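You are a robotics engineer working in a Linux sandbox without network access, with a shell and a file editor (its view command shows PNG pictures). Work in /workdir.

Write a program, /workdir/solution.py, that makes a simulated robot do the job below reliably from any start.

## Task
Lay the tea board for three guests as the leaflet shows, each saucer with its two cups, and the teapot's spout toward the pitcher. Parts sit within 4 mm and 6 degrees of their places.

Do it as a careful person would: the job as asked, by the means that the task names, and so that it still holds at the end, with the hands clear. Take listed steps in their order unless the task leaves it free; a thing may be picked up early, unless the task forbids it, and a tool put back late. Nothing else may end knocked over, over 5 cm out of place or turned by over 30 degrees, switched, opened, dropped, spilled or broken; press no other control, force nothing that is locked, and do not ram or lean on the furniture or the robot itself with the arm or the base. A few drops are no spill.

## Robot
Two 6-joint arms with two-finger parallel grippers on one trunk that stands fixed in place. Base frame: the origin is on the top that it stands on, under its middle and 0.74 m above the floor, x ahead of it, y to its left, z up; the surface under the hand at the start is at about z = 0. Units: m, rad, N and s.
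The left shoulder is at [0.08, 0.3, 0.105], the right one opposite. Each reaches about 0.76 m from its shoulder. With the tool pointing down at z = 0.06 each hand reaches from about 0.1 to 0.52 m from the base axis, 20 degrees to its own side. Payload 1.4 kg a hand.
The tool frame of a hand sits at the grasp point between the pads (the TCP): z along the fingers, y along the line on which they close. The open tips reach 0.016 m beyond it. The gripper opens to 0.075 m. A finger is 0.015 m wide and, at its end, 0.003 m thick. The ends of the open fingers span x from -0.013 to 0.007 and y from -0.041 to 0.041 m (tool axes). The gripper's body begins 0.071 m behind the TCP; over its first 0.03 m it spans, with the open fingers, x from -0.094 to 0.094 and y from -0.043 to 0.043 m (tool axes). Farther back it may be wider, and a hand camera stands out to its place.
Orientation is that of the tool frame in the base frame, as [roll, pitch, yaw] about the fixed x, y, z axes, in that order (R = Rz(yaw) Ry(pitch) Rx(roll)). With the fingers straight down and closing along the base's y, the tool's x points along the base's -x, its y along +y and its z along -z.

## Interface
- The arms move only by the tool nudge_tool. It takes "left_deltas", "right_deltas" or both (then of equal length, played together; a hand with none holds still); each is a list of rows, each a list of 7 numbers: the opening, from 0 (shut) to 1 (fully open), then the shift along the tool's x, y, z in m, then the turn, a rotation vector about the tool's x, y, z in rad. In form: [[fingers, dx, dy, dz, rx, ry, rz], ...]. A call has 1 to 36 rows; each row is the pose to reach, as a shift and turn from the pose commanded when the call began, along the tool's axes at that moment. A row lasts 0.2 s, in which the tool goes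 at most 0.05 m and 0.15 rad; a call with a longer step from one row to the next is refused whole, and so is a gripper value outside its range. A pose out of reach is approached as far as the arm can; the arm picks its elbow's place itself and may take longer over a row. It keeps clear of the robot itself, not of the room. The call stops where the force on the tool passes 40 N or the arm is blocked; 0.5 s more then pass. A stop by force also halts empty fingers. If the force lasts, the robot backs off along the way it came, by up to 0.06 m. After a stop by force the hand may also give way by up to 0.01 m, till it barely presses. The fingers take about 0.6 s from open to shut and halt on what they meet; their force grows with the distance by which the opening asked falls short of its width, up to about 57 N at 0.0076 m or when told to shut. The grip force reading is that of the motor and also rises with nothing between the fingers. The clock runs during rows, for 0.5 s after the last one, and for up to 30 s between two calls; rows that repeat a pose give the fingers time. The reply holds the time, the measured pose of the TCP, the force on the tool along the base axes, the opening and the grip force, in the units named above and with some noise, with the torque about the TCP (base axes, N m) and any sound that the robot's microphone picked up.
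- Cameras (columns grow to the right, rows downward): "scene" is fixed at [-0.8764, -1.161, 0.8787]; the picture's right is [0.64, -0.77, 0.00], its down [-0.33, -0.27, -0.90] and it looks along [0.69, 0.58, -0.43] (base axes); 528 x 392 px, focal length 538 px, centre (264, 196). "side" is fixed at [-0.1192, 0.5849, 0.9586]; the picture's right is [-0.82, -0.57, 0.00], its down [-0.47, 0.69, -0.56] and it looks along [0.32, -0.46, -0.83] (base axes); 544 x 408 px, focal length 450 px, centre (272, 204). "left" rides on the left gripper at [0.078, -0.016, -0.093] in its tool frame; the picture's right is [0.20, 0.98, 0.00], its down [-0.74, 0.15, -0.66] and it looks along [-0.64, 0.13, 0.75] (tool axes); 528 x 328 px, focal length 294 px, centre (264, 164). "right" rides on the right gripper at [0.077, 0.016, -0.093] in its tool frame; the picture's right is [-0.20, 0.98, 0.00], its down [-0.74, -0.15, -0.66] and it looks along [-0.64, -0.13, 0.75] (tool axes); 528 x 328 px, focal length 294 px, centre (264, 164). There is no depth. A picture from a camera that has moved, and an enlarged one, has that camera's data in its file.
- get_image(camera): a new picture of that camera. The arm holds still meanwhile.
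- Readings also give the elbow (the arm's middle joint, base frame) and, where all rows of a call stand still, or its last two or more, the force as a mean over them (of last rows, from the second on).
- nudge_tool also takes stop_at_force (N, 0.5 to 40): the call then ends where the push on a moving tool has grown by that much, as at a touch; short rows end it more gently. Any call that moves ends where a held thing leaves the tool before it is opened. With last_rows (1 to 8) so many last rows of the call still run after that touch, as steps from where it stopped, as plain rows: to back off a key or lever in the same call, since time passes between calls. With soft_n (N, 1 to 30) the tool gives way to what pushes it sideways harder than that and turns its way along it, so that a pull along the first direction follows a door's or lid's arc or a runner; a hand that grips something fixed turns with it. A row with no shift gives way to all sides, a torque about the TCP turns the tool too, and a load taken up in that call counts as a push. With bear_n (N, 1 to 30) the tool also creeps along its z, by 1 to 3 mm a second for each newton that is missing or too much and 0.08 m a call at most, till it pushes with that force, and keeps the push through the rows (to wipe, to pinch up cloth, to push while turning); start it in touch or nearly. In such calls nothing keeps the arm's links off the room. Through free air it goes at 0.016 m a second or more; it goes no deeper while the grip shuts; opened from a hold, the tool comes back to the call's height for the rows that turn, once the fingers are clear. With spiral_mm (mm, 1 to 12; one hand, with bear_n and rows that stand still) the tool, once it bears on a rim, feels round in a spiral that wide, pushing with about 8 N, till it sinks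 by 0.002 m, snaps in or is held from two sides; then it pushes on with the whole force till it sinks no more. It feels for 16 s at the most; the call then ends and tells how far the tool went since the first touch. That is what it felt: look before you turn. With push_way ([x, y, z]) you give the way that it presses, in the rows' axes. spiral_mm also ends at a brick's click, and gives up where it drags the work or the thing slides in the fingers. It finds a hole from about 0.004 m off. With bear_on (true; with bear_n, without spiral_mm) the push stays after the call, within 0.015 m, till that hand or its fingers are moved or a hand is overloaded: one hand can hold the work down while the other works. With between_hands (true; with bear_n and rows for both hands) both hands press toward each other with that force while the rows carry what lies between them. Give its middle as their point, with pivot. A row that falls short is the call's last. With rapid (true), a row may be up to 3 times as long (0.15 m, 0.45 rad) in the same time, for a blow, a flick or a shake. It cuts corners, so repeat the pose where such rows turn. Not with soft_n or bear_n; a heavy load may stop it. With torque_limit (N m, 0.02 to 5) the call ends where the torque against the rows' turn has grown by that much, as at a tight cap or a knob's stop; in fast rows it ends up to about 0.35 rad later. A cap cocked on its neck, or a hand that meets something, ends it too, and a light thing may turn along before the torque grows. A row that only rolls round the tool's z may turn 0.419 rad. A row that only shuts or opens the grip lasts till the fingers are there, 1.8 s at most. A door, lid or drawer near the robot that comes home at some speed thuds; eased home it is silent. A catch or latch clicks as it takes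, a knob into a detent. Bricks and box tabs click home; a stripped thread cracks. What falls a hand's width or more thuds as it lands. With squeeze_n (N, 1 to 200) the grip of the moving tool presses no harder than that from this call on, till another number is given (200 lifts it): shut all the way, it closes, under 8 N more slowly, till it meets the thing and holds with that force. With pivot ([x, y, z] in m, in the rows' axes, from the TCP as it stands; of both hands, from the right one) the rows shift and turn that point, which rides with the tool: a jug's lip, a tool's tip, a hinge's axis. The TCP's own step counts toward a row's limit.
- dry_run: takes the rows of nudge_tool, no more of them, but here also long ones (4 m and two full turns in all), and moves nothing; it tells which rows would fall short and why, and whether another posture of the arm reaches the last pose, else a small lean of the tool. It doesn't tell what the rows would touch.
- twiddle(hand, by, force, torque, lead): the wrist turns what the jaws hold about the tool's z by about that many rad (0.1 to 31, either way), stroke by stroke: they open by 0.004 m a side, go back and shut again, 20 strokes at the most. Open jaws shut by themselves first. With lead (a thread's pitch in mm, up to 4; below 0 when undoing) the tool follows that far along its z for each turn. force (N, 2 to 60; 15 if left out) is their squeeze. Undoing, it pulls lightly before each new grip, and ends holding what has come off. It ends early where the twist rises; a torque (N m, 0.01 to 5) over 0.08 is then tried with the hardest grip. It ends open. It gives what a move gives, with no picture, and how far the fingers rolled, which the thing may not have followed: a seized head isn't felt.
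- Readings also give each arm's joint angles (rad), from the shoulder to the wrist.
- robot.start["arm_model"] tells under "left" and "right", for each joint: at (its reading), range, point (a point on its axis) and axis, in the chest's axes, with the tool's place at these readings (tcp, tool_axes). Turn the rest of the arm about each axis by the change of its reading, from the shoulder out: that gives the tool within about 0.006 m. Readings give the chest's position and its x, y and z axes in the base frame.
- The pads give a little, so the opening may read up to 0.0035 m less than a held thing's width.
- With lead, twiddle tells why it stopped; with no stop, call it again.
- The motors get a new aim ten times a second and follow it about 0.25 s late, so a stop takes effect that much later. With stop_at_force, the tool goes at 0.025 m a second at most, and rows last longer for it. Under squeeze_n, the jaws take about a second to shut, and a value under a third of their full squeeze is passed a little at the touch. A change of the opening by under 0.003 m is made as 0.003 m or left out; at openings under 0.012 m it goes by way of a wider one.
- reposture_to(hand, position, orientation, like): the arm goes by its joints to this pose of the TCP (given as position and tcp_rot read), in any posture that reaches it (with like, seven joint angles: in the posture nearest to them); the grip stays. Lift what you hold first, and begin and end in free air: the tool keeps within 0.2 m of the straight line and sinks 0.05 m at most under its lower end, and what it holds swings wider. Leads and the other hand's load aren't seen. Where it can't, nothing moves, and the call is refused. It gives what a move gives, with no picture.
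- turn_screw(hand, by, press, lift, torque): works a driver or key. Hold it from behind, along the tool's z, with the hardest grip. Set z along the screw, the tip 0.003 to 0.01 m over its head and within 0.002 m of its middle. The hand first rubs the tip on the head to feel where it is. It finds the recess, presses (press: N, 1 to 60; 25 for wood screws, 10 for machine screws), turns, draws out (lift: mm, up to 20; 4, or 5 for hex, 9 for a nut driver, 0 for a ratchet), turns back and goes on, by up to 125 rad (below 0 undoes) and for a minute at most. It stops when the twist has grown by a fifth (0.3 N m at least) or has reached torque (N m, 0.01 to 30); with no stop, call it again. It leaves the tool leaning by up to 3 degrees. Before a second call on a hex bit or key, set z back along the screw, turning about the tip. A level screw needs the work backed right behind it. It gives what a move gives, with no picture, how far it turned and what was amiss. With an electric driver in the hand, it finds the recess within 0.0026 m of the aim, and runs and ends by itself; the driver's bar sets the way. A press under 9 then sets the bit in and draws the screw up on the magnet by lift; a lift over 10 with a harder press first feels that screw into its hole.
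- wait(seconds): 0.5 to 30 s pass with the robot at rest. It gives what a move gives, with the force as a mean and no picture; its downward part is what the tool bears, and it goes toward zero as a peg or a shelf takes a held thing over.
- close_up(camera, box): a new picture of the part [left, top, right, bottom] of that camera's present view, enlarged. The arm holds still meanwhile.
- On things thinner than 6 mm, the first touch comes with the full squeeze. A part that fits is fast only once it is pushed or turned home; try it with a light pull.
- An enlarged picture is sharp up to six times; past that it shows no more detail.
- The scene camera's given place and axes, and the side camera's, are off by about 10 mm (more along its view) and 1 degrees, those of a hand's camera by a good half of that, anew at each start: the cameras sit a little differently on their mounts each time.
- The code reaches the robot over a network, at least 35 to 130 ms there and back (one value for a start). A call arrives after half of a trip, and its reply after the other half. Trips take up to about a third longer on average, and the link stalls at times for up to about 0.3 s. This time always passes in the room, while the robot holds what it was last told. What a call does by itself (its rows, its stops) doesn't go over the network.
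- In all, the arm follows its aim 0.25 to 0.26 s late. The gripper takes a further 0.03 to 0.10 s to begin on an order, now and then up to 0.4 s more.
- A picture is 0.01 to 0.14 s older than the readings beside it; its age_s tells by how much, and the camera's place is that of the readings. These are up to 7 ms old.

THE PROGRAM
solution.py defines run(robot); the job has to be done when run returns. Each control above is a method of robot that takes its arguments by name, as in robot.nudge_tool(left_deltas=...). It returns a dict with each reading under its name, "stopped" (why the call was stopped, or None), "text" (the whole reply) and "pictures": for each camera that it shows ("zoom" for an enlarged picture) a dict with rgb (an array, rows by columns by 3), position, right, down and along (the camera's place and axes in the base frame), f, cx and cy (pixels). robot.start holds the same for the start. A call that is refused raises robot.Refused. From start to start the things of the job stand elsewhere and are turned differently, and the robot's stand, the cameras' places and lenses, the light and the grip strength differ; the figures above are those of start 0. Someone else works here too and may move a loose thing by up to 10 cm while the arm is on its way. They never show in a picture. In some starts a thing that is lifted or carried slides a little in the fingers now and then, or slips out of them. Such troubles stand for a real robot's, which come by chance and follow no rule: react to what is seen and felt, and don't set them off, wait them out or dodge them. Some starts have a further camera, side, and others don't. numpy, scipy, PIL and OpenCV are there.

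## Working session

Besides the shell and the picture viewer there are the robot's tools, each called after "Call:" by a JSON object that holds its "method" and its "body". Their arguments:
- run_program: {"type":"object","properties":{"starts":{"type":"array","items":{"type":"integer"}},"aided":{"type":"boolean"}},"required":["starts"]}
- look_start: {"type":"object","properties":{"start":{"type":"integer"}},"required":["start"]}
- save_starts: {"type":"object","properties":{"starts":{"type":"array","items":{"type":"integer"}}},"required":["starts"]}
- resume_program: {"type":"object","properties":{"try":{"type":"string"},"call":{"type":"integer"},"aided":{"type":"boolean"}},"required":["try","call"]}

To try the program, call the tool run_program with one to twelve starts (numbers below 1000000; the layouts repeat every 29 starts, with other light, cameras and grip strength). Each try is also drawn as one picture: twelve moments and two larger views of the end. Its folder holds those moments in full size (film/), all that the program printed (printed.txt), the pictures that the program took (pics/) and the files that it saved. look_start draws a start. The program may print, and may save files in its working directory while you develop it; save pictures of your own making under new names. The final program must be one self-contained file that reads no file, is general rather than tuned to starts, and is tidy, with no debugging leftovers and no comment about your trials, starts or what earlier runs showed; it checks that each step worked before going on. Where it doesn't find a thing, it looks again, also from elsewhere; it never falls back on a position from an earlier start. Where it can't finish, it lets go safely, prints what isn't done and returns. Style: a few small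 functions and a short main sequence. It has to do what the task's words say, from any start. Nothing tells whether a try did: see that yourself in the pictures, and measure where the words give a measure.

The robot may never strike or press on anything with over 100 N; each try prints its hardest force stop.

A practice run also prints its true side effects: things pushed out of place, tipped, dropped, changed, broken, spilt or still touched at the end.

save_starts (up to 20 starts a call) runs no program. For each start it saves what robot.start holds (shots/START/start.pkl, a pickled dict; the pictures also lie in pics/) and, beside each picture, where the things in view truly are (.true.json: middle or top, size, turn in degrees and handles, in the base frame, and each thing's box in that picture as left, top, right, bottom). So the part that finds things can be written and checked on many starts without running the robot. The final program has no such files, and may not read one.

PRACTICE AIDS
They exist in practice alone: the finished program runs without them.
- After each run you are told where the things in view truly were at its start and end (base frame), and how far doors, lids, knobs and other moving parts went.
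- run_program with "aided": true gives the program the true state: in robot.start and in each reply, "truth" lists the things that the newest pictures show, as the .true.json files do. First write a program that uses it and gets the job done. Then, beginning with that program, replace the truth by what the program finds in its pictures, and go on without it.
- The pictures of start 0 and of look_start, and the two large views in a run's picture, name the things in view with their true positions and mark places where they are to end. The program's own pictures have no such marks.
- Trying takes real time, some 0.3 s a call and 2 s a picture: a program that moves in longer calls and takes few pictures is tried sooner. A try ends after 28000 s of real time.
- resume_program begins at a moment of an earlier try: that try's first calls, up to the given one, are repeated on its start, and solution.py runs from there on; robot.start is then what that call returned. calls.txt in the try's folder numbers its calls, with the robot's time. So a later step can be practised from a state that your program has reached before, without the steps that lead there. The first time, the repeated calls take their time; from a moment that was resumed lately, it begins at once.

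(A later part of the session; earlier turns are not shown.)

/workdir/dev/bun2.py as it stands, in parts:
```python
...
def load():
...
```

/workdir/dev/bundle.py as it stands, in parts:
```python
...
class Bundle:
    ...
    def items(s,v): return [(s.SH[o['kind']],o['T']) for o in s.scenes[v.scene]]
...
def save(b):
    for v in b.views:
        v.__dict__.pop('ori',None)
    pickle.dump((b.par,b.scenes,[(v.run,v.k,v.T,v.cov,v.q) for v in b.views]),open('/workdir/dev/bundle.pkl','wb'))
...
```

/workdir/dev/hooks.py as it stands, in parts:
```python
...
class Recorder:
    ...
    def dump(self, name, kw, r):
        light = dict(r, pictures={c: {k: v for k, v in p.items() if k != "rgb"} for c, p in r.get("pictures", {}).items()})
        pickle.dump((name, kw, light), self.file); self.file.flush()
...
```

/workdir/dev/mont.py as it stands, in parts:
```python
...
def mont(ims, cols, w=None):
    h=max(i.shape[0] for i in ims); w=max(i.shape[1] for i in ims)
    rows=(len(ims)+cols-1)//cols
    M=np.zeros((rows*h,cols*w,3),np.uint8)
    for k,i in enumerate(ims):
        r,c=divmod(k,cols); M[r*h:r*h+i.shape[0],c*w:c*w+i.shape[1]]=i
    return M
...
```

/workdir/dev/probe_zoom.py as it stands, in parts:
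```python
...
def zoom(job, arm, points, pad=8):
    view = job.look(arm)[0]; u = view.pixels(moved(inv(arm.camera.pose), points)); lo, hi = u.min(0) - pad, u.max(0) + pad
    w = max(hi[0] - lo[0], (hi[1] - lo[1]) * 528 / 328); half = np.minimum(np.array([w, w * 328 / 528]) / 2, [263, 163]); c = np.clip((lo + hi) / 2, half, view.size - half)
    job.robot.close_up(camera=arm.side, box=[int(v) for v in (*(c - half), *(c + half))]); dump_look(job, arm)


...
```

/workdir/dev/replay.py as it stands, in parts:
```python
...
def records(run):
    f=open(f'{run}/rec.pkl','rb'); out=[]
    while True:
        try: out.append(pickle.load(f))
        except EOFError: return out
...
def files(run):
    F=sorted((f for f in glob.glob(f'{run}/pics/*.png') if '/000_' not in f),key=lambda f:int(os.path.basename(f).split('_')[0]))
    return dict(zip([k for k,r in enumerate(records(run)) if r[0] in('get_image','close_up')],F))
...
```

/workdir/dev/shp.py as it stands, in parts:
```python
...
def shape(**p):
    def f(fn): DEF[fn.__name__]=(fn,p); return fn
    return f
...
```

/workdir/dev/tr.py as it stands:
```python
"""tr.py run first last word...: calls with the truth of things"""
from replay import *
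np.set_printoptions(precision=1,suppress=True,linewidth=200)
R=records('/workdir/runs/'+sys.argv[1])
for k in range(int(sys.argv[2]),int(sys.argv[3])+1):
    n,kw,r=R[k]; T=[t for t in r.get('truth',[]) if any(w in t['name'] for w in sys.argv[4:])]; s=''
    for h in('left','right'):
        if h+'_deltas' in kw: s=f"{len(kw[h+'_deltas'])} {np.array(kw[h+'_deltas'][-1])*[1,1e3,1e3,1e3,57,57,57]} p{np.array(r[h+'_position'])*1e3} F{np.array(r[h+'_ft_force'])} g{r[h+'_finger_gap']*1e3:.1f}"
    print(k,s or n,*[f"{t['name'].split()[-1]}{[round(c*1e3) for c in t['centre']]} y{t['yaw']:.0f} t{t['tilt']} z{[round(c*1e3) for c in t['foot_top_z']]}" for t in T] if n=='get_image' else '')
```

View /workdir/dev/a.png

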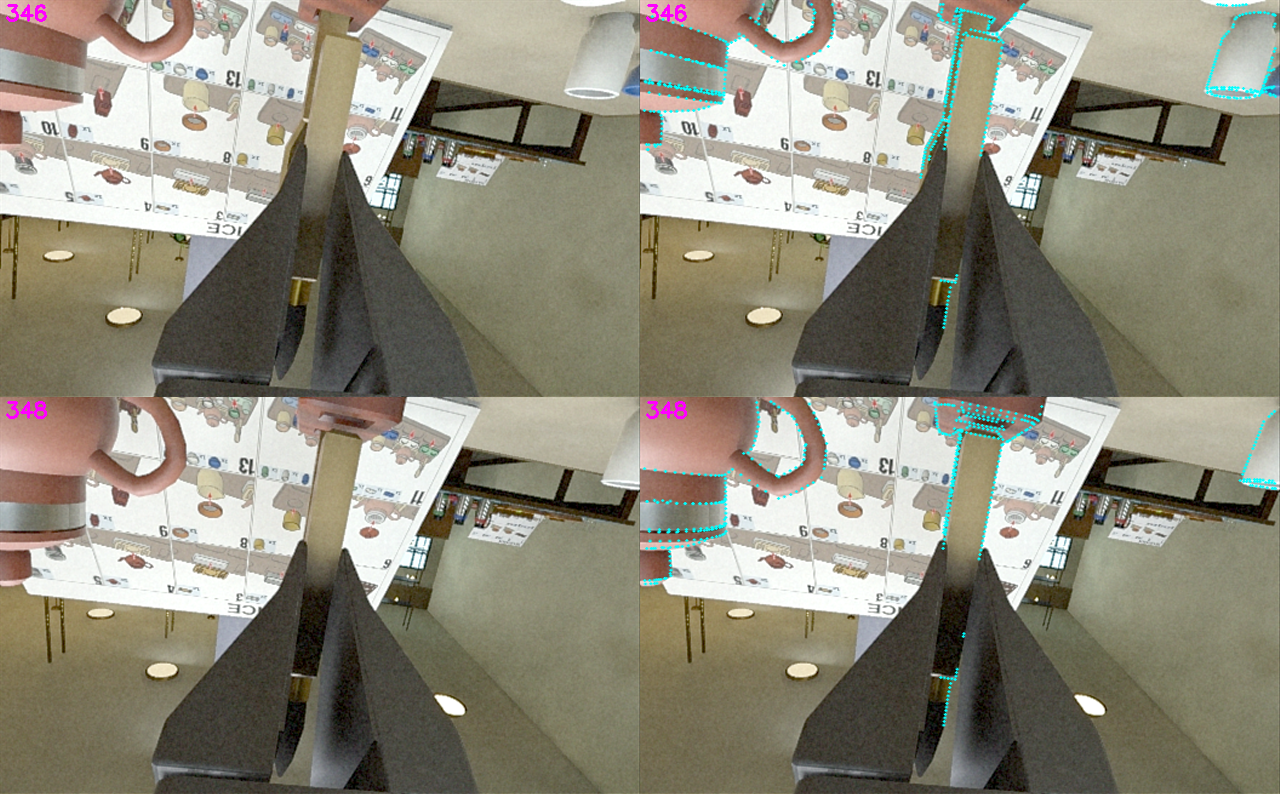

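```bash
cd /workdir/dev; export OMP_NUM_THREADS=1 OPENBLAS_NUM_THREADS=1; sed -n '/PLAN block 1.3/,/PLAN scoop 3.2/p' ../runs/026_start7/log.txt | cut -c1-220; python tr.py 026_start7 200 219 block | cut -c1-230; python ov.py 026_start7 205r 205 219r 219; grep -h "spiral\|felt" ../runs/021_start*/log.txt | cut -c1-260 | head
```

```text
[193 292s] PLAN block 1.3 right tilt 35 35 at [ 388.1 -729.2   -0.1] 
      see block:210/0.80/1.0/2<W2.5:0.77/17[-3.8 -2.2 -0.1  0.3  0.5 -0.6]>
      see block:241/0.86/1.0/2
[199 299s] grasp [-0.5  1.  -0.4  0.3 -0.1  0.2]
      see board:260/0.89/0.7/4 teapot:172/0.82/0.9/9 scoop:120/0.86/0.7/4 pan:78/0.82/0.0/8 grate:326/0.76/0.5/4 block:195/0.81/1.0/2 infuser:78/0.85/0.2/9<W2.5:0.78/6[-2.6 -9.2 -0.  -0.5  0.1 -0.6]>
      see board:233/0.88/0.7/17 teapot:158/0.84/1.0/7 scoop:125/0.84/0.7/3 pan:117/0.95/0.0/1<W2.5:0.51/9[-1.5 -1.2 -0.5  0.2  0.  -0.5]> grate:314/0.76/0.5/5 block:195/0.85/1.0/2 infuser:58/0.85/0.1/1
[208 314s] lower [ 0.5  0.5 14.1  0.1 -0.1  0.1] F [1.7 2.1 0. ] gap 29.0
[210 318s]    circle 2.2 [1.8 0.7 3.2] [ 2.2  0.7  2.9  0.1 -0.8 -0.1] F [-2.9 -2.7  1.3]
[211 321s]    circle 3.5 [2.2 0.7 2.9] [ 2.8  0.8  2.1  0.1 -0.9 -0.1] F [3.3 1.7 3.1]
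[214 326s]    circle 2.2 [ 3.2 -1.1  6.2] [ 4.5 -0.5  6.2 -0.5 -1.7 -0.6] F [-1.3 -0.2  8.8]
[215 328s]    circle 3.5 [ 4.5 -0.5  6.2] [ 4.9  0.9  5.7 -0.2 -2.2 -0.8] F [ 0.2 -0.8  8.8]
[216 329s] release [ 9.1  1.4  6.1 -0.4 -3.5 -1. ] F [-1.8 -3.7 -0.3] gap 29.0
      see board:225/0.89/0.7/6 teapot:208/0.83/0.9/1 pan:121/0.96/0.0/7 grate:325/0.81/0.5/6 block:197/0.59/1.0/5 infuser:67/0.87/0.1/1<W2.5:0.78/4[-2.5  2.2  0.3 -0.3 -0.2  0.5]> lid:116/0.75/0.7/4
[219 331s] PLACED block [ 0.4  0.5 -0.   0.1  0.  -1. ]
[219 331s] PLAN scoop 3.2 left tilt 40 40 at [ 521.  -108.7    5.8] ('spot', array([338.9, 342.1]))
200 2 [0. 0. 0. 0. 0. 0. 0.] p[ 367.1 -722.8   51. ] F[ 3.1 -4.4  3. ] g29.0
201 2 [  0.   -8.6  -0.1 -12.3   0.    0.    0. ] p[ 366.7 -722.8   64.9] F[-1.8  4.3 -2.8] g29.0
202 27 [  0.  -53.2 657.2  43.3   4.7  -0.4   4.5] p[396.3 -64.7  88.9] F[0.1 1.  0.7] g29.0
203 get_image block[410, -61, 67] y-90 t1 z[41, 92]
204 2 [ 0.   8.1  1.3  8.9  0.6 -0.9  0. ] p[395.6 -63.3  77.1] F[0.5 1.2 0.9] g29.0
205 get_image block[411, -62, 55] y-90 t0 z[30, 80]
206 2 [ 0.  -2.2  1.8  2.6 -0.1  0.1 -0. ] p[398.4 -62.4  75.4] F[-1.3 -2.5 -1.8] g29.0
207 1 [ 0.  -1.   0.7 -0.3 -0.3 -0.1 -0.1] p[399.7 -61.2  76.1] F[0.2 1.2 0.2] g29.0
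208 1 [ 0.   0.3 -0.7 -0.3 -0.1  0.2 -0.3] p[399.7 -61.6  76.2] F[1.7 2.1 0. ] g29.0
209 2 [ 0.   4.7 -0.4  5.9  0.1  0.1  0. ] p[400.7 -61.5  71.6] F[-2.2 -3.3 -1.1] g29.1
210 10 [ 0.   1.3 -0.3  0.3 -0.   0.  -0. ] p[401.1 -61.6  71.1] F[-2.9 -2.7  1.3] g29.0
211 10 [ 0.   1.5 -0.3  0.2 -0.   0.  -0. ] p[401.7 -61.6  70.3] F[3.3 1.7 3.1] g29.0
212 1 [ 0.  -6.1  1.4 -1.6  0.  -0.9  0.2] p[402.2 -61.4  72.9] F[-2.  -3.2 -1.7] g29.0
213 3 [ 0.   7.3  0.1  9.9  0.  -0.  -0. ] p[404.5 -62.1  66.3] F[-0.6 -1.   8.1] g29.0
214 10 [ 0.   1.9  0.5 -0.1  0.  -0.  -0. ] p[405.5 -61.4  66. ] F[-1.3 -0.2  8.8] g29.0
215 10 [ 0.   2.4  0.3 -0.5  0.  -0.  -0. ] p[405.6 -60.2  65.3] F[ 0.2 -0.8  8.8] g29.0
216 1 [  0.  -10.2   0.5  -2.3   0.7  -2.2   0.5] p[406.2 -60.7  66.6] F[-1.8 -3.7 -0.3] g29.0
217 2 [0.6 0.  0.  0.  0.  0.  0. ] p[405.7 -60.4  66.7] F[-1.  -2.1 -0.6] g44.0
218 4 [  0.6   2.5  -0.3 -55.6   0.   -0.    0. ] p[370.1 -57.1 107.5] F[-0.9 -1.7 -3.3] g44.0
219 get_image block[417, -60, 45] y-92 t11 z[14, 76]
```

View /workdir/dev/a.png

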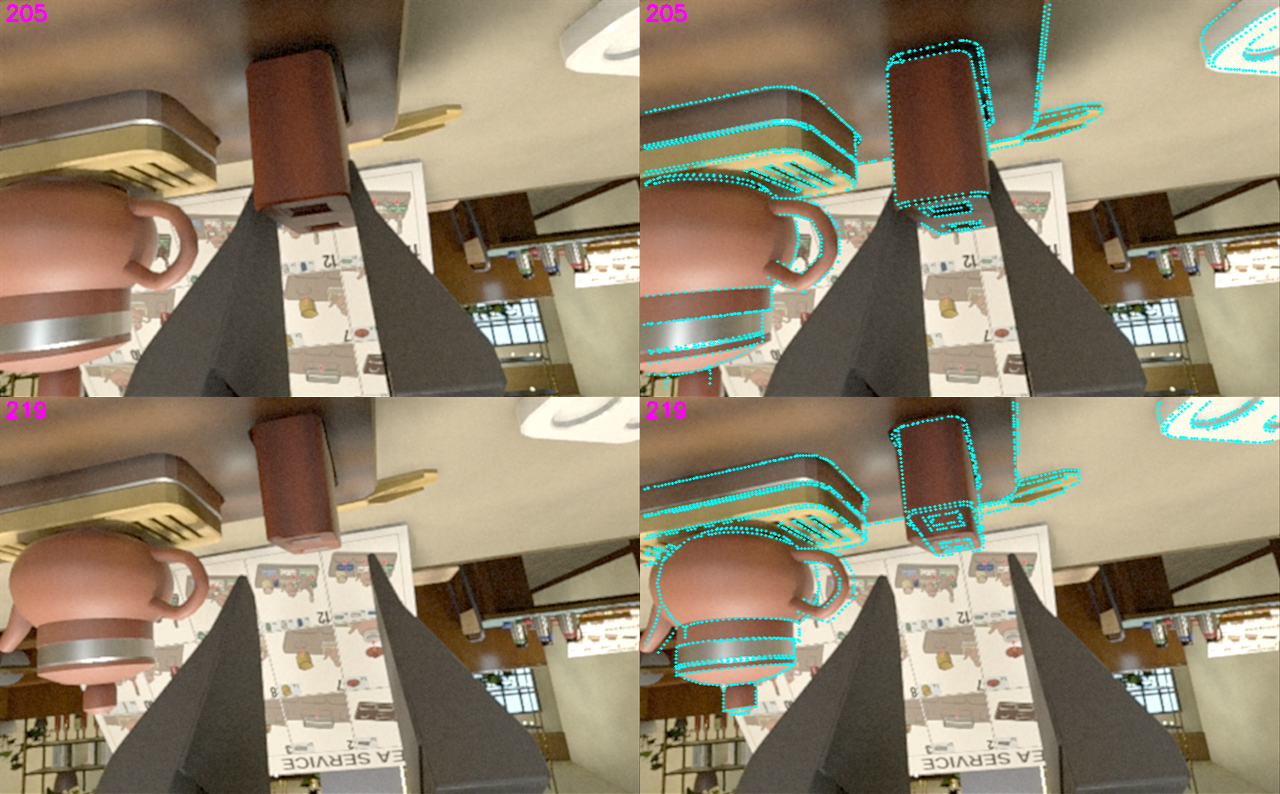

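```bash
cd /workdir/dev; export OMP_NUM_THREADS=1 OPENBLAS_NUM_THREADS=1; ls ../shots | tr '\n' ' '; cat probe_zoom.py | head -40; cat > v1.py <<'E'
import pickle,glob,json,numpy as np
np.set_printoptions(precision=2,suppress=True,linewidth=200)
for s in sorted(int(p.split('/')[-1]) for p in glob.glob('/workdir/shots/*')):
    S=pickle.load(open(f'/workdir/shots/{s}/start.pkl','rb')); out=[]
    try:
        P=pickle.load(open(f'poses/{s%29}.pkl','rb')); P=P if isinstance(P,dict) else P[0]; b=P['board'][:3,3]
    except Exception as e: b=np.array([.37,0,0])
    for c in('scene','side'):
        if c in S['pictures']:
            p=S['pictures'][c]; d=np.array(p['position'])-b; u=np.array([p['right'],p['down'],p['along']])@-d
            out.append(f"{c} d={np.linalg.norm(d):.2f} az={np.degrees(np.arctan2(d[1],d[0])):.0f} el={np.degrees(np.arcsin(d[2]/np.linalg.norm(d))):.0f} f={p['f']:.0f} {p['rgb'].shape[1::-1]}")
    print(s,b[:2],*out,sep=' | ')
E
python v1.py
```

```text
0 1 10 11 12 13 14 15 16 17 18 19 2 20 21 22 23 24 25 26 27 28 3 4 5 6 7 8 9 

def vantage(job, point, distance, elevation, azimuth=None, avoid=()):
    relief, options = Relief(job.world.solids()), []
    turns, tilts = np.arange(0, 360, 15)[:, None] * DEG, np.arange(-35, 66, 4) * DEG
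    for arm in job.arms:
        aim = (arm.camera.local @ shift(0, -0.25 * distance, distance))[:3, 3]
        hands = shift(*point) @ spin(Z_AXIS, turns) @ spin(Y_AXIS, np.pi - tilts) @ shift(*-aim)
        q = arm.joints(hands)
        for i, j in np.argwhere(leeway(q) > 0.05):
            eye = (hands[i, j] @ arm.camera.local)[:3, 3]; d = unit(eye - point); az = np.arctan2(d[1], d[0])
            cost = abs(np.arcsin(d[2]) - elevation) * 3 + (arm is not job.busy) * 0.2 + sum(np.cos(az - a) > 0.8 for a in avoid) * 0.6
            if azimuth is not None: cost += 1 - np.cos(az - azimuth)
            options.append((cost, az, arm, q[i, j], eye))
    for cost, az, arm, q, eye in sorted(options, key=lambda o: o[0]):
        if relief.room(arm.cloud(q, arm.body(FULL_GAP)), 0.012) > 0.012 and relief.room(np.linspace(eye, point, 20)[:14], 0.004) > 0.009: return arm, q, az
    return None, None, None


def zoom(job, arm, points, pad=8):
    view = job.look(arm)[0]; u = view.pixels(moved(inv(arm.camera.pose), points)); lo, hi = u.min(0) - pad, u.max(0) + pad
    w = max(hi[0] - lo[0], (hi[1] - lo[1]) * 528 / 328); half = np.minimum(np.array([w, w * 328 / 528]) / 2, [263, 163]); c = np.clip((lo + hi) / 2, half, view.size - half)
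    job.robot.close_up(camera=arm.side, box=[int(v) for v in (*(c - half), *(c + half))]); dump_look(job, arm)


def plain_run(robot):
    job = Job(robot); job.survey(); T = job.world.things
    for arm in job.arms: arm.opening = 1.0
    def visit(name, points, d, el, az=None, avoid=()):
        arm, q, az = vantage(job, (points.min(0) + points.max(0)) / 2, d, el * DEG, az, avoid)
        if arm is None: say("no view", name, el); return 9
        try: job.travel(arm, q); zoom(job, arm, points); say("ZOOM", name, el)
        except Failed as e: say("failed", name, e)
        return az
    names = [n for n in T if n != "board" and not n.startswith(("white", "blue")) or n == "blue saucer"]
    for n in sorted(names, key=lambda n: T[n].pose[1, 3]):
        if not T[n].known: continue
        seen = []
        for el in (15, 45, 75): seen.append(visit(n, moved(T[n].pose, T[n].shape.skin), 0.19, el, avoid=seen))
    for x, y, r in ((41, 25, 65), (41, 140, 36), (41, -118, 28), (-61, 0, 50), (-61, 113, 50), (-61, -113, 50)):
0 | [0.38 0.  ] | scene d=1.92 az=-137 el=27 f=538 (528, 392) | side d=1.23 az=130 el=51 f=450 (544, 408)
1 | [ 0.37 -0.1 ] | scene d=1.41 az=-64 el=29 f=538 (528, 392) | side d=1.89 az=-126 el=46 f=560 (544, 408)
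2 | [0.37 0.09] | scene d=1.13 az=129 el=31 f=411 (528, 392) | side d=1.11 az=33 el=53 f=376 (544, 408)
3 | [0.37 0.3 ] | scene d=1.06 az=72 el=25 f=468 (528, 392) | side d=1.60 az=129 el=56 f=560 (544, 408)
4 | [0.38 0.3 ] | scene d=1.86 az=121 el=14 f=538 (528, 392) | side d=1.58 az=136 el=52 f=560 (544, 408)
5 | [0.37 0.09] | scene d=1.05 az=50 el=32 f=411 (528, 392) | side d=1.93 az=-120 el=47 f=560 (544, 408)
6 | [ 0.37 -0.1 ] | scene d=2.34 az=-133 el=28 f=538 (528, 392) | side d=1.93 az=110 el=43 f=560 (544, 408)
7 | [ 0.38 -0.2 ] | scene d=1.05 az=-71 el=26 f=464 (528, 392) | side d=1.12 az=134 el=36 f=414 (544, 408)
8 | [ 0.32 -0.1 ] | scene d=2.37 az=-127 el=25 f=538 (528, 392) | side d=1.12 az=-29 el=51 f=394 (544, 408)
9 | [0.38 0.19] | scene d=1.07 az=57 el=23 f=372 (528, 392) | side d=1.25 az=-109 el=39 f=475 (544, 408)
10 | [0.38 0.29] | scene d=1.01 az=55 el=33 f=403 (528, 392) | side d=1.20 az=143 el=54 f=373 (544, 408)
11 | [ 0.37 -0.2 ] | scene d=1.48 az=-72 el=25 f=538 (528, 392) | side d=1.16 az=136 el=51 f=422 (544, 408)
12 | [ 0.32 -0.26] | scene d=1.40 az=-71 el=25 f=538 (528, 392) | side d=1.19 az=136 el=49 f=431 (544, 408)
13 | [0.38 0.21] | scene d=1.12 az=124 el=26 f=479 (528, 392) | side d=1.10 az=28 el=51 f=426 (544, 408)
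14 | [ 0.37 -0.1 ] | scene d=1.20 az=-134 el=23 f=446 (528, 392) | side d=1.97 az=-115 el=46 f=560 (544, 408)
15 | [0.37 0.1 ] | scene d=1.00 az=59 el=23 f=490 (528, 392) | side d=1.90 az=-120 el=45 f=560 (544, 408)
16 | [ 0.37 -0.  ] | scene d=1.35 az=62 el=25 f=538 (528, 392) | side d=1.54 az=-127 el=56 f=549 (544, 408)
17 | [ 0.33 -0.24] | scene d=1.88 az=-125 el=24 f=538 (528, 392) | side d=1.85 az=-55 el=38 f=560 (544, 408)
18 | [0.32 0.05] | scene d=1.57 az=-127 el=20 f=538 (528, 392) | side d=1.63 az=-128 el=52 f=560 (544, 408)
19 | [0.37 0.1 ] | scene d=1.37 az=68 el=19 f=538 (528, 392) | side d=1.96 az=-121 el=42 f=560 (544, 408)
20 | [0.38 0.09] | scene d=1.37 az=61 el=27 f=538 (528, 392) | side d=1.54 az=124 el=56 f=560 (544, 408)
21 | [0.37 0.21] | scene d=1.22 az=140 el=19 f=404 (528, 392) | side d=2.01 az=122 el=49 f=560 (544, 408)
22 | [ 0.38 -0.2 ] | scene d=1.05 az=-71 el=30 f=438 (528, 392) | side d=1.18 az=-122 el=57 f=406 (544, 408)
23 | [0.37 0.2 ] | scene d=2.93 az=131 el=24 f=538 (528, 392) | side d=1.49 az=118 el=50 f=505 (544, 408)
24 | [0.36 0.2 ] | scene d=1.15 az=-134 el=31 f=439 (528, 392) | side d=1.93 az=129 el=54 f=560 (544, 408)
25 | [ 0.36 -0.1 ] | scene d=1.92 az=-122 el=26 f=538 (528, 392) | side d=1.96 az=-124 el=45 f=560 (544, 408)
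26 | [0.37 0.1 ] | scene d=1.02 az=56 el=27 f=482 (528, 392) | side d=2.39 az=-128 el=39 f=560 (544, 408)
27 | [0.36 0.01] | scene d=1.09 az=-106 el=19 f=423 (528, 392) | side d=1.05 az=-20 el=42 f=400 (544, 408)
28 | [0.38 0.09] | scene d=1.23 az=-128 el=27 f=381 (528, 392) | side d=1.25 az=-114 el=54 f=427 (544, 408)
```

```bash
cd /workdir/dev; export OMP_NUM_THREADS=1 OPENBLAS_NUM_THREADS=1
cp -r src src_ctx7; cat data.py s1.py; python - <<'E'
from replay import *
R=records('/workdir/runs/017_start0'); F=files('/workdir/runs/017_start0'); n=0
for k,(name,kw,r) in enumerate(R):
    if name=='close_up' and n<3:
        n+=1; print(kw,{a:b for a,b in r.items() if a not in('truth','pictures')},r['pictures'],Image.open(F[k]).size, R[k-1][2].get('time'),R[k-2][2].get('time'),R[k+1][2].get('time'), os.path.getmtime(F[k])-os.path.getmtime(F[k-1]))
E
```

```text
import glob,pickle
def scan(i): return pickle.load(open(sorted(glob.glob(f'/workdir/runs/01[1-4]_start{i}/log.pkl'))[-1],'rb'))
import sys,time,pickle,core; from core import *; from data import scan; from mont import load,mont,Image
np.set_printoptions(precision=2,suppress=True,linewidth=190)
NOTES=[]; core.note=lambda *a: NOTES.append(a)
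NAME={'drip pan':'pan','bamboo grate':'grate','clay teapot':'teapot','teapot infuser':'infuser','clay lid':'lid','sharing pitcher':'pitcher','copper strainer':'strainer','tool block':'block','bamboo scoop':'scoop','pot brush':'brush'}
def name(n): return NAME.get(n,n.replace('oblong ',''))
def overlay(W,view,scale=1.5,items=None):
    view.arm.assume(view.q); im=cv2.resize((255*(view.rgb/255)**0.7).astype('u1'),None,fx=scale,fy=scale,interpolation=cv2.INTER_CUBIC)
    for t in items or W.known():
        T=inv(view.arm.camera.pose)@t.pose
        if not view.contains(moved(T,t.shape.skin)).any(): continue
        for u in (view.pixels(moved(T,view.edges(t.shape,T,W.screens(view,t))[0]))+.5)*scale-.5: cv2.circle(im,(int(u[0]*16),int(u[1]*16)),8,(0,255,255),-1,cv2.LINE_AA,4)
    return im
def setup(i):
    L,truth=scan(i); st=load(i); robot=type('R',(),dict(start=st)); W=World(); arms={h:Arm(robot,W.filter,h) for h in('left','right')}
    first=[View(A,st['pictures'][h]) for h,A in arms.items()]; V=[]
    for tag,h,rd,gap,pic in L[:21]:
        A=arms[h]; A.q=inverse(inv(A.base)@rd); A.gap=gap; V.append(View(A,pic))
    for A in arms.values(): A.table_hue=table_hue([v for v in V[:20] if v.arm is A])
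    return W,arms,first,V,truth
def errors(W,truth):
    P=[];Q=[];out={}
    for t in truth:
        th=W.things[name(t['name'])]
        if th.known: P.append(moved(th.pose,th.shape.middle[None])[0][:2]); Q.append(t['centre'][:2]); out[th.name]=(th,t)
    P,Q=np.array(P),np.array(Q); k=np.linalg.norm(P-Q,axis=1)<0.03; a,b=P[k]-P[k].mean(0),Q[k]-Q[k].mean(0)
    ang=np.arctan2(np.sum(a[:,0]*b[:,1]-a[:,1]*b[:,0]),np.sum(a*b)); R=spin(2,ang)[:2,:2]; E=np.linalg.norm((P-P[k].mean(0))@R.T+Q[k].mean(0)-Q,axis=1)*1e3
    bad=[]
    for e,(th,t) in zip(E,out.values()):
        y=(heading(th.pose@inv(th.kind.rest))+ang)/DEG-t['yaw']+(90 if th.kind.stick else 0)+(90 if th.name=='block' else 0); per=180 if th.kind.ways==2 else 360; y=(y+per/2)%per-per/2
        if th.kind.ways==0 or th.name=='pitcher': y=0
        if e>4.5 or abs(y)>4: bad.append(f'{th.name}:{e:.0f}mm,{y:.0f}deg')
    return np.median(E).round(1),bad,[n for n,t in W.things.items() if not t.known]
def study(W,first,V):
    for v in first: W.check_fingers(v)
    W.find([W.things['board']],V)
    W.find_leaflet(V)
    for least in (0.55,0.25): W.find([t for t in W.things.values() if not t.known],V,least)
if __name__=='__main__':
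    for i in map(int,sys.argv[1:]):
        t0=time.time(); NOTES.clear(); W,arms,first,V,truth=setup(i); study(W,first,V[:20])
        print(i,round(time.time()-t0),'s',*errors(W,truth),'fingers',[round(float(n[3].hits),2) for n in NOTES if n[0]=='finger'],flush=True)
        weak=[]
        mid=lambda n: moved(n[6],n[2].shape.middle[None])
        for t in W.known():
            F=[n for n in NOTES if n[0]=='find' and n[2] is t]; b=[n for n in F if not n[4] and not n[5]][-1]; near=lambda n: np.linalg.norm(mid(n)-mid(b))<0.035
            riv=max([n[3] for n in F if not near(n) and not n[5]]+[0]); oth=max([(n[3],n[2].name) for n in NOTES if n[0]=='find' and n[2] is not t and near(n) and not n[4]]+[(0,'')])
            if b[3]<0.42 or b[3]-riv<0.2 or b[3]-oth[0]<0.15: weak.append(f'{t.name}:{b[3]:.2f}/{riv:.2f}/{oth[0]:.2f}{oth[1]}')
        print('   ',*weak,flush=True); pickle.dump({**{n:t.pose for n,t in W.things.items() if t.known},'leaflet':W.fixtures[-1][1],**{h:(A.foot.local,A.chain.errors,A.camera.local) for h,A in arms.items()}},open(f'poses/{i}.pkl','wb'))
        if len(sys.argv)==2:
            Image.fromarray(mont([overlay(W,V[k],1.2) for k in(2,3,6,7,12,13,16,17,20)],3)).save('a.png')Traceback (most recent call last):
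  File "<stdin>", line 2, in <module>
  File "/workdir/dev/replay.py", line 6, in records
    f=open(f'{run}/rec.pkl','rb'); out=[]
FileNotFoundError: [Errno 2] No such file or directory: '/workdir/runs/017_start0/rec.pkl'
```

```bash
cd /workdir/dev; export OMP_NUM_THREADS=1 OPENBLAS_NUM_THREADS=1; ls ../runs/016_start0 ../runs/017_start0 ../runs/018_start1| head -40; D=$(dirname $(dirname $(ls ../runs/*/pics/*zoom.png | head -1))); echo $D; ls -l --time-style=full-iso $D/pics | sed -n 60,70p; cat $(ls $D/pics/*zoom.json | head -1); grep -B2 -A2 close_up $D/calls.txt | head -12 | cut -c1-150; python -c "
from PIL import Image; import glob
print({Image.open(f).size for f in glob.glob('$D/pics/*zoom.png')})"
```

```text
../runs/016_start0:
calls.txt
film
film.png
log.pkl
pics
printed.txt
solution.py

../runs/017_start0:
calls.txt
film
film.png
log.pkl
pics
printed.txt
solution.py

../runs/018_start1:
calls.txt
film
film.png
looks.pkl
pics
printed.txt
rec.pkl
solution.py
../runs/004_start0
{"position": [0.3205, -0.0132, 0.1739], "right": [0.077, 0.992, 0.1003], "down": [0.349, -0.1211, 0.9293], "along": [0.934, -0.0366, -0.3556], "f": 589.0, "cx": 528.0, "cy": 328.0, "age_s": 0.029}4 3.6 s nudge_tool
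5 3.7 s get_image
6 3.7 s close_up
7 3.8 s close_up
8 3.9 s close_up
9 3.9 s close_up
10 4.0 s close_up
11 4.0 s dry_run
12 5.2 s nudge_tool
13 5.3 s get_image
14 5.3 s close_up
{(528, 328)}
```

```bash
cd /workdir/dev; export OMP_NUM_THREADS=1 OPENBLAS_NUM_THREADS=1; cat > /workdir/solution.py <<'E'
import time, pickle, numpy as np
def run(robot):
    out = []
    for cam in ("scene", "side"):
        if cam not in robot.start["pictures"]: continue
        p = robot.start["pictures"][cam]; H, W = p["rgb"].shape[:2]
        for box in ([200, 150, 288, 215], [200, 150, 265, 215], [200.5, 150.25, 240, 180], [0, 0, 264, 196], [-20, 100, 100, 190], [100, 100, 130, 260]):
            t = time.time()
            try: r = robot.close_up(camera=cam, box=box)
            except robot.Refused as e: print(cam, box, "refused", e); continue
            z = r["pictures"]["zoom"]; out.append((cam, box, z))
            print(cam, (W, H), p["f"], box, z["rgb"].shape, z["f"], z["cx"], z["cy"], np.abs(np.array(z["position"]) - p["position"]).max(), list(r), round(time.time() - t, 2))
    pickle.dump(out, open("zoom.pkl", "wb"))
E
```

```text
(no output)
```

Call:
{"method": "run_program", "body": {"starts": [3], "aided": true}}

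```text
start 3: the program ran to its end; ended at 1 s after 12 calls; force stops 0; side effects: none; picture: runs/027_start3/film.png
truly, at the start (base frame, m): drip pan middle [0.108, 0.137, 0.015], turned -9.0 degrees; bamboo grate middle [0.531, -0.181, 0.009], turned 136.0 degrees; clay teapot middle [0.383, 0.012, 0.031], turned 5.0 degrees; teapot infuser middle [0.369, -0.2, 0.024], turned -72.0 degrees; clay lid middle [0.247, -0.064, 0.016], turned -76.0 degrees; sharing pitcher middle [0.54, 0.051, 0.033], turned 165.0 degrees; copper strainer middle [0.574, -0.06, 0.01], turned -67.0 degrees; tool block middle [0.164, 0.258, 0.025], turned 92.0 degrees; bamboo scoop middle [0.51, 0.421, 0.006], turned -5.0 degrees; pot brush middle [0.505, 0.223, 0.006], turned 180.0 degrees; green oblong saucer middle [0.341, 0.596, 0.008], turned 95.0 degrees; green tasting cup middle [0.472, 0.792, 0.015], turned -3.0 degrees; green aroma cup middle [0.201, 0.502, 0.025], turned -98.0 degrees; white oblong saucer middle [0.443, 0.546, 0.008], turned 77.0 degrees; white tasting cup middle [0.164, 0.405, 0.015], turned 90.0 degrees; white aroma cup middle [0.507, 0.635, 0.025], turned -106.0 degrees
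truly, at the end (base frame, m): drip pan middle [0.108, 0.137, 0.015], turned -9.0 degrees; bamboo grate middle [0.531, -0.181, 0.009], turned 136.0 degrees; clay teapot middle [0.383, 0.012, 0.031], turned 5.0 degrees; teapot infuser middle [0.369, -0.2, 0.024], turned -72.0 degrees; clay lid middle [0.247, -0.064, 0.016], turned -76.0 degrees; sharing pitcher middle [0.54, 0.051, 0.033], turned 165.0 degrees; copper strainer middle [0.574, -0.06, 0.01], turned -67.0 degrees; tool block middle [0.164, 0.258, 0.025], turned 92.0 degrees; bamboo scoop middle [0.51, 0.421, 0.006], turned -5.0 degrees; pot brush middle [0.505, 0.223, 0.006], turned 180.0 degrees; green oblong saucer middle [0.341, 0.596, 0.008], turned 95.0 degrees; green tasting cup middle [0.472, 0.792, 0.015], turned -3.0 degrees; green aroma cup middle [0.201, 0.502, 0.025], turned -98.0 degrees; white oblong saucer middle [0.443, 0.546, 0.008], turned 77.0 degrees; white tasting cup middle [0.164, 0.405, 0.015], turned 90.0 degrees; white aroma cup middle [0.507, 0.635, 0.025], turned -106.0 degrees
scene (528, 392) 467.8 [200, 150, 288, 215] (392, 528, 3) 2806.7 384.0 277.0 0.0 ['stopped', 'text', '6.00 times; it has an f, cx and cy of its own', 'truth', 'pictures'] 0.62
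scene (528, 392) 467.8 [200, 150, 265, 215] (392, 528, 3) 2821.1 454.0 277.4 0.0 ['stopped', 'text', '6.03 times; it has an f, cx and cy of its own', 'truth', 'pictures'] 0.39
scene (528, 392) 467.8 [200.5, 150.25, 240, 180] (392, 528, 3) 6153.3 839.5 602.5 0.0 ['stopped', 'text', '13.15 times; it has an f, cx and cy of its own', 'truth', 'pictures'] 0.4
scene (528, 392) 467.8 [0, 0, 264, 196] (392, 528, 3) 935.6 528.0 392.0 0.0 ['stopped', 'text', '2.00 times; it has an f, cx and cy of its own', 'truth', 'pictures'] 1.74
scene [-20, 100, 100, 190] refused -20 is not a number from 0 to 528
scene (528, 392) 467.8 [100, 100, 130, 260] (392, 528, 3) 1146.1 629.0 235.2 0.0 ['stopped', 'text', '2.45 times; it has an f, cx and cy of its own', 'truth', 'pictures'] 0.48
side (544, 408) 560.5 [200, 150, 288, 215] (408, 544, 3) 3464.8 445.1 336.9 0.0 ['stopped', 'text', '6.18 times; it has an f, cx and cy of its own', 'truth', 'pictures'] 0.45
side (544, 408) 560.5 [200, 150, 265, 215] (408, 544, 3) 3518.1 519.9 339.0 0.0 ['stopped', 'text', '6.28 times; it has an f, cx and cy of its own', 'truth', 'pictures'] 0.42
side (544, 408) 560.5 [200.5, 150.25, 240, 180] (408, 544, 3) 7673.8 980.5 736.6 0.0 ['stopped', 'text', '13.69 times; it has an f, cx and cy of its own', 'truth', 'pictures'] 0.46
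side (544, 408) 560.5 [0, 0, 264, 196] (408, 544, 3) 1154.9 560.5 420.4 0.0 ['stopped', 'text', '2.06 times; it has an f, cx and cy of its own', 'truth', 'pictures'] 0.46
side [-20, 100, 100, 190] refused -20 is not a number from 0 to 544
side (544, 408) 560.5 [100, 100, 130, 260] (408, 544, 3) 1429.2 672.3 265.2 0.0 ['stopped', 'text', '2.55 times; it has an f, cx and cy of its own', 'truth', 'pictures'] 0.51
```

```bash
cd /workdir/dev; python - <<'E'
import pickle; from mont import mont,Image
Z=pickle.load(open('/workdir/runs/027_start3/zoom.pkl','rb'))
Image.fromarray(mont([Z[k][2]['rgb'][:392,:528] for k in (0,3,5,8)],2)).save('a.png')
E
```

```text
(no output)
```

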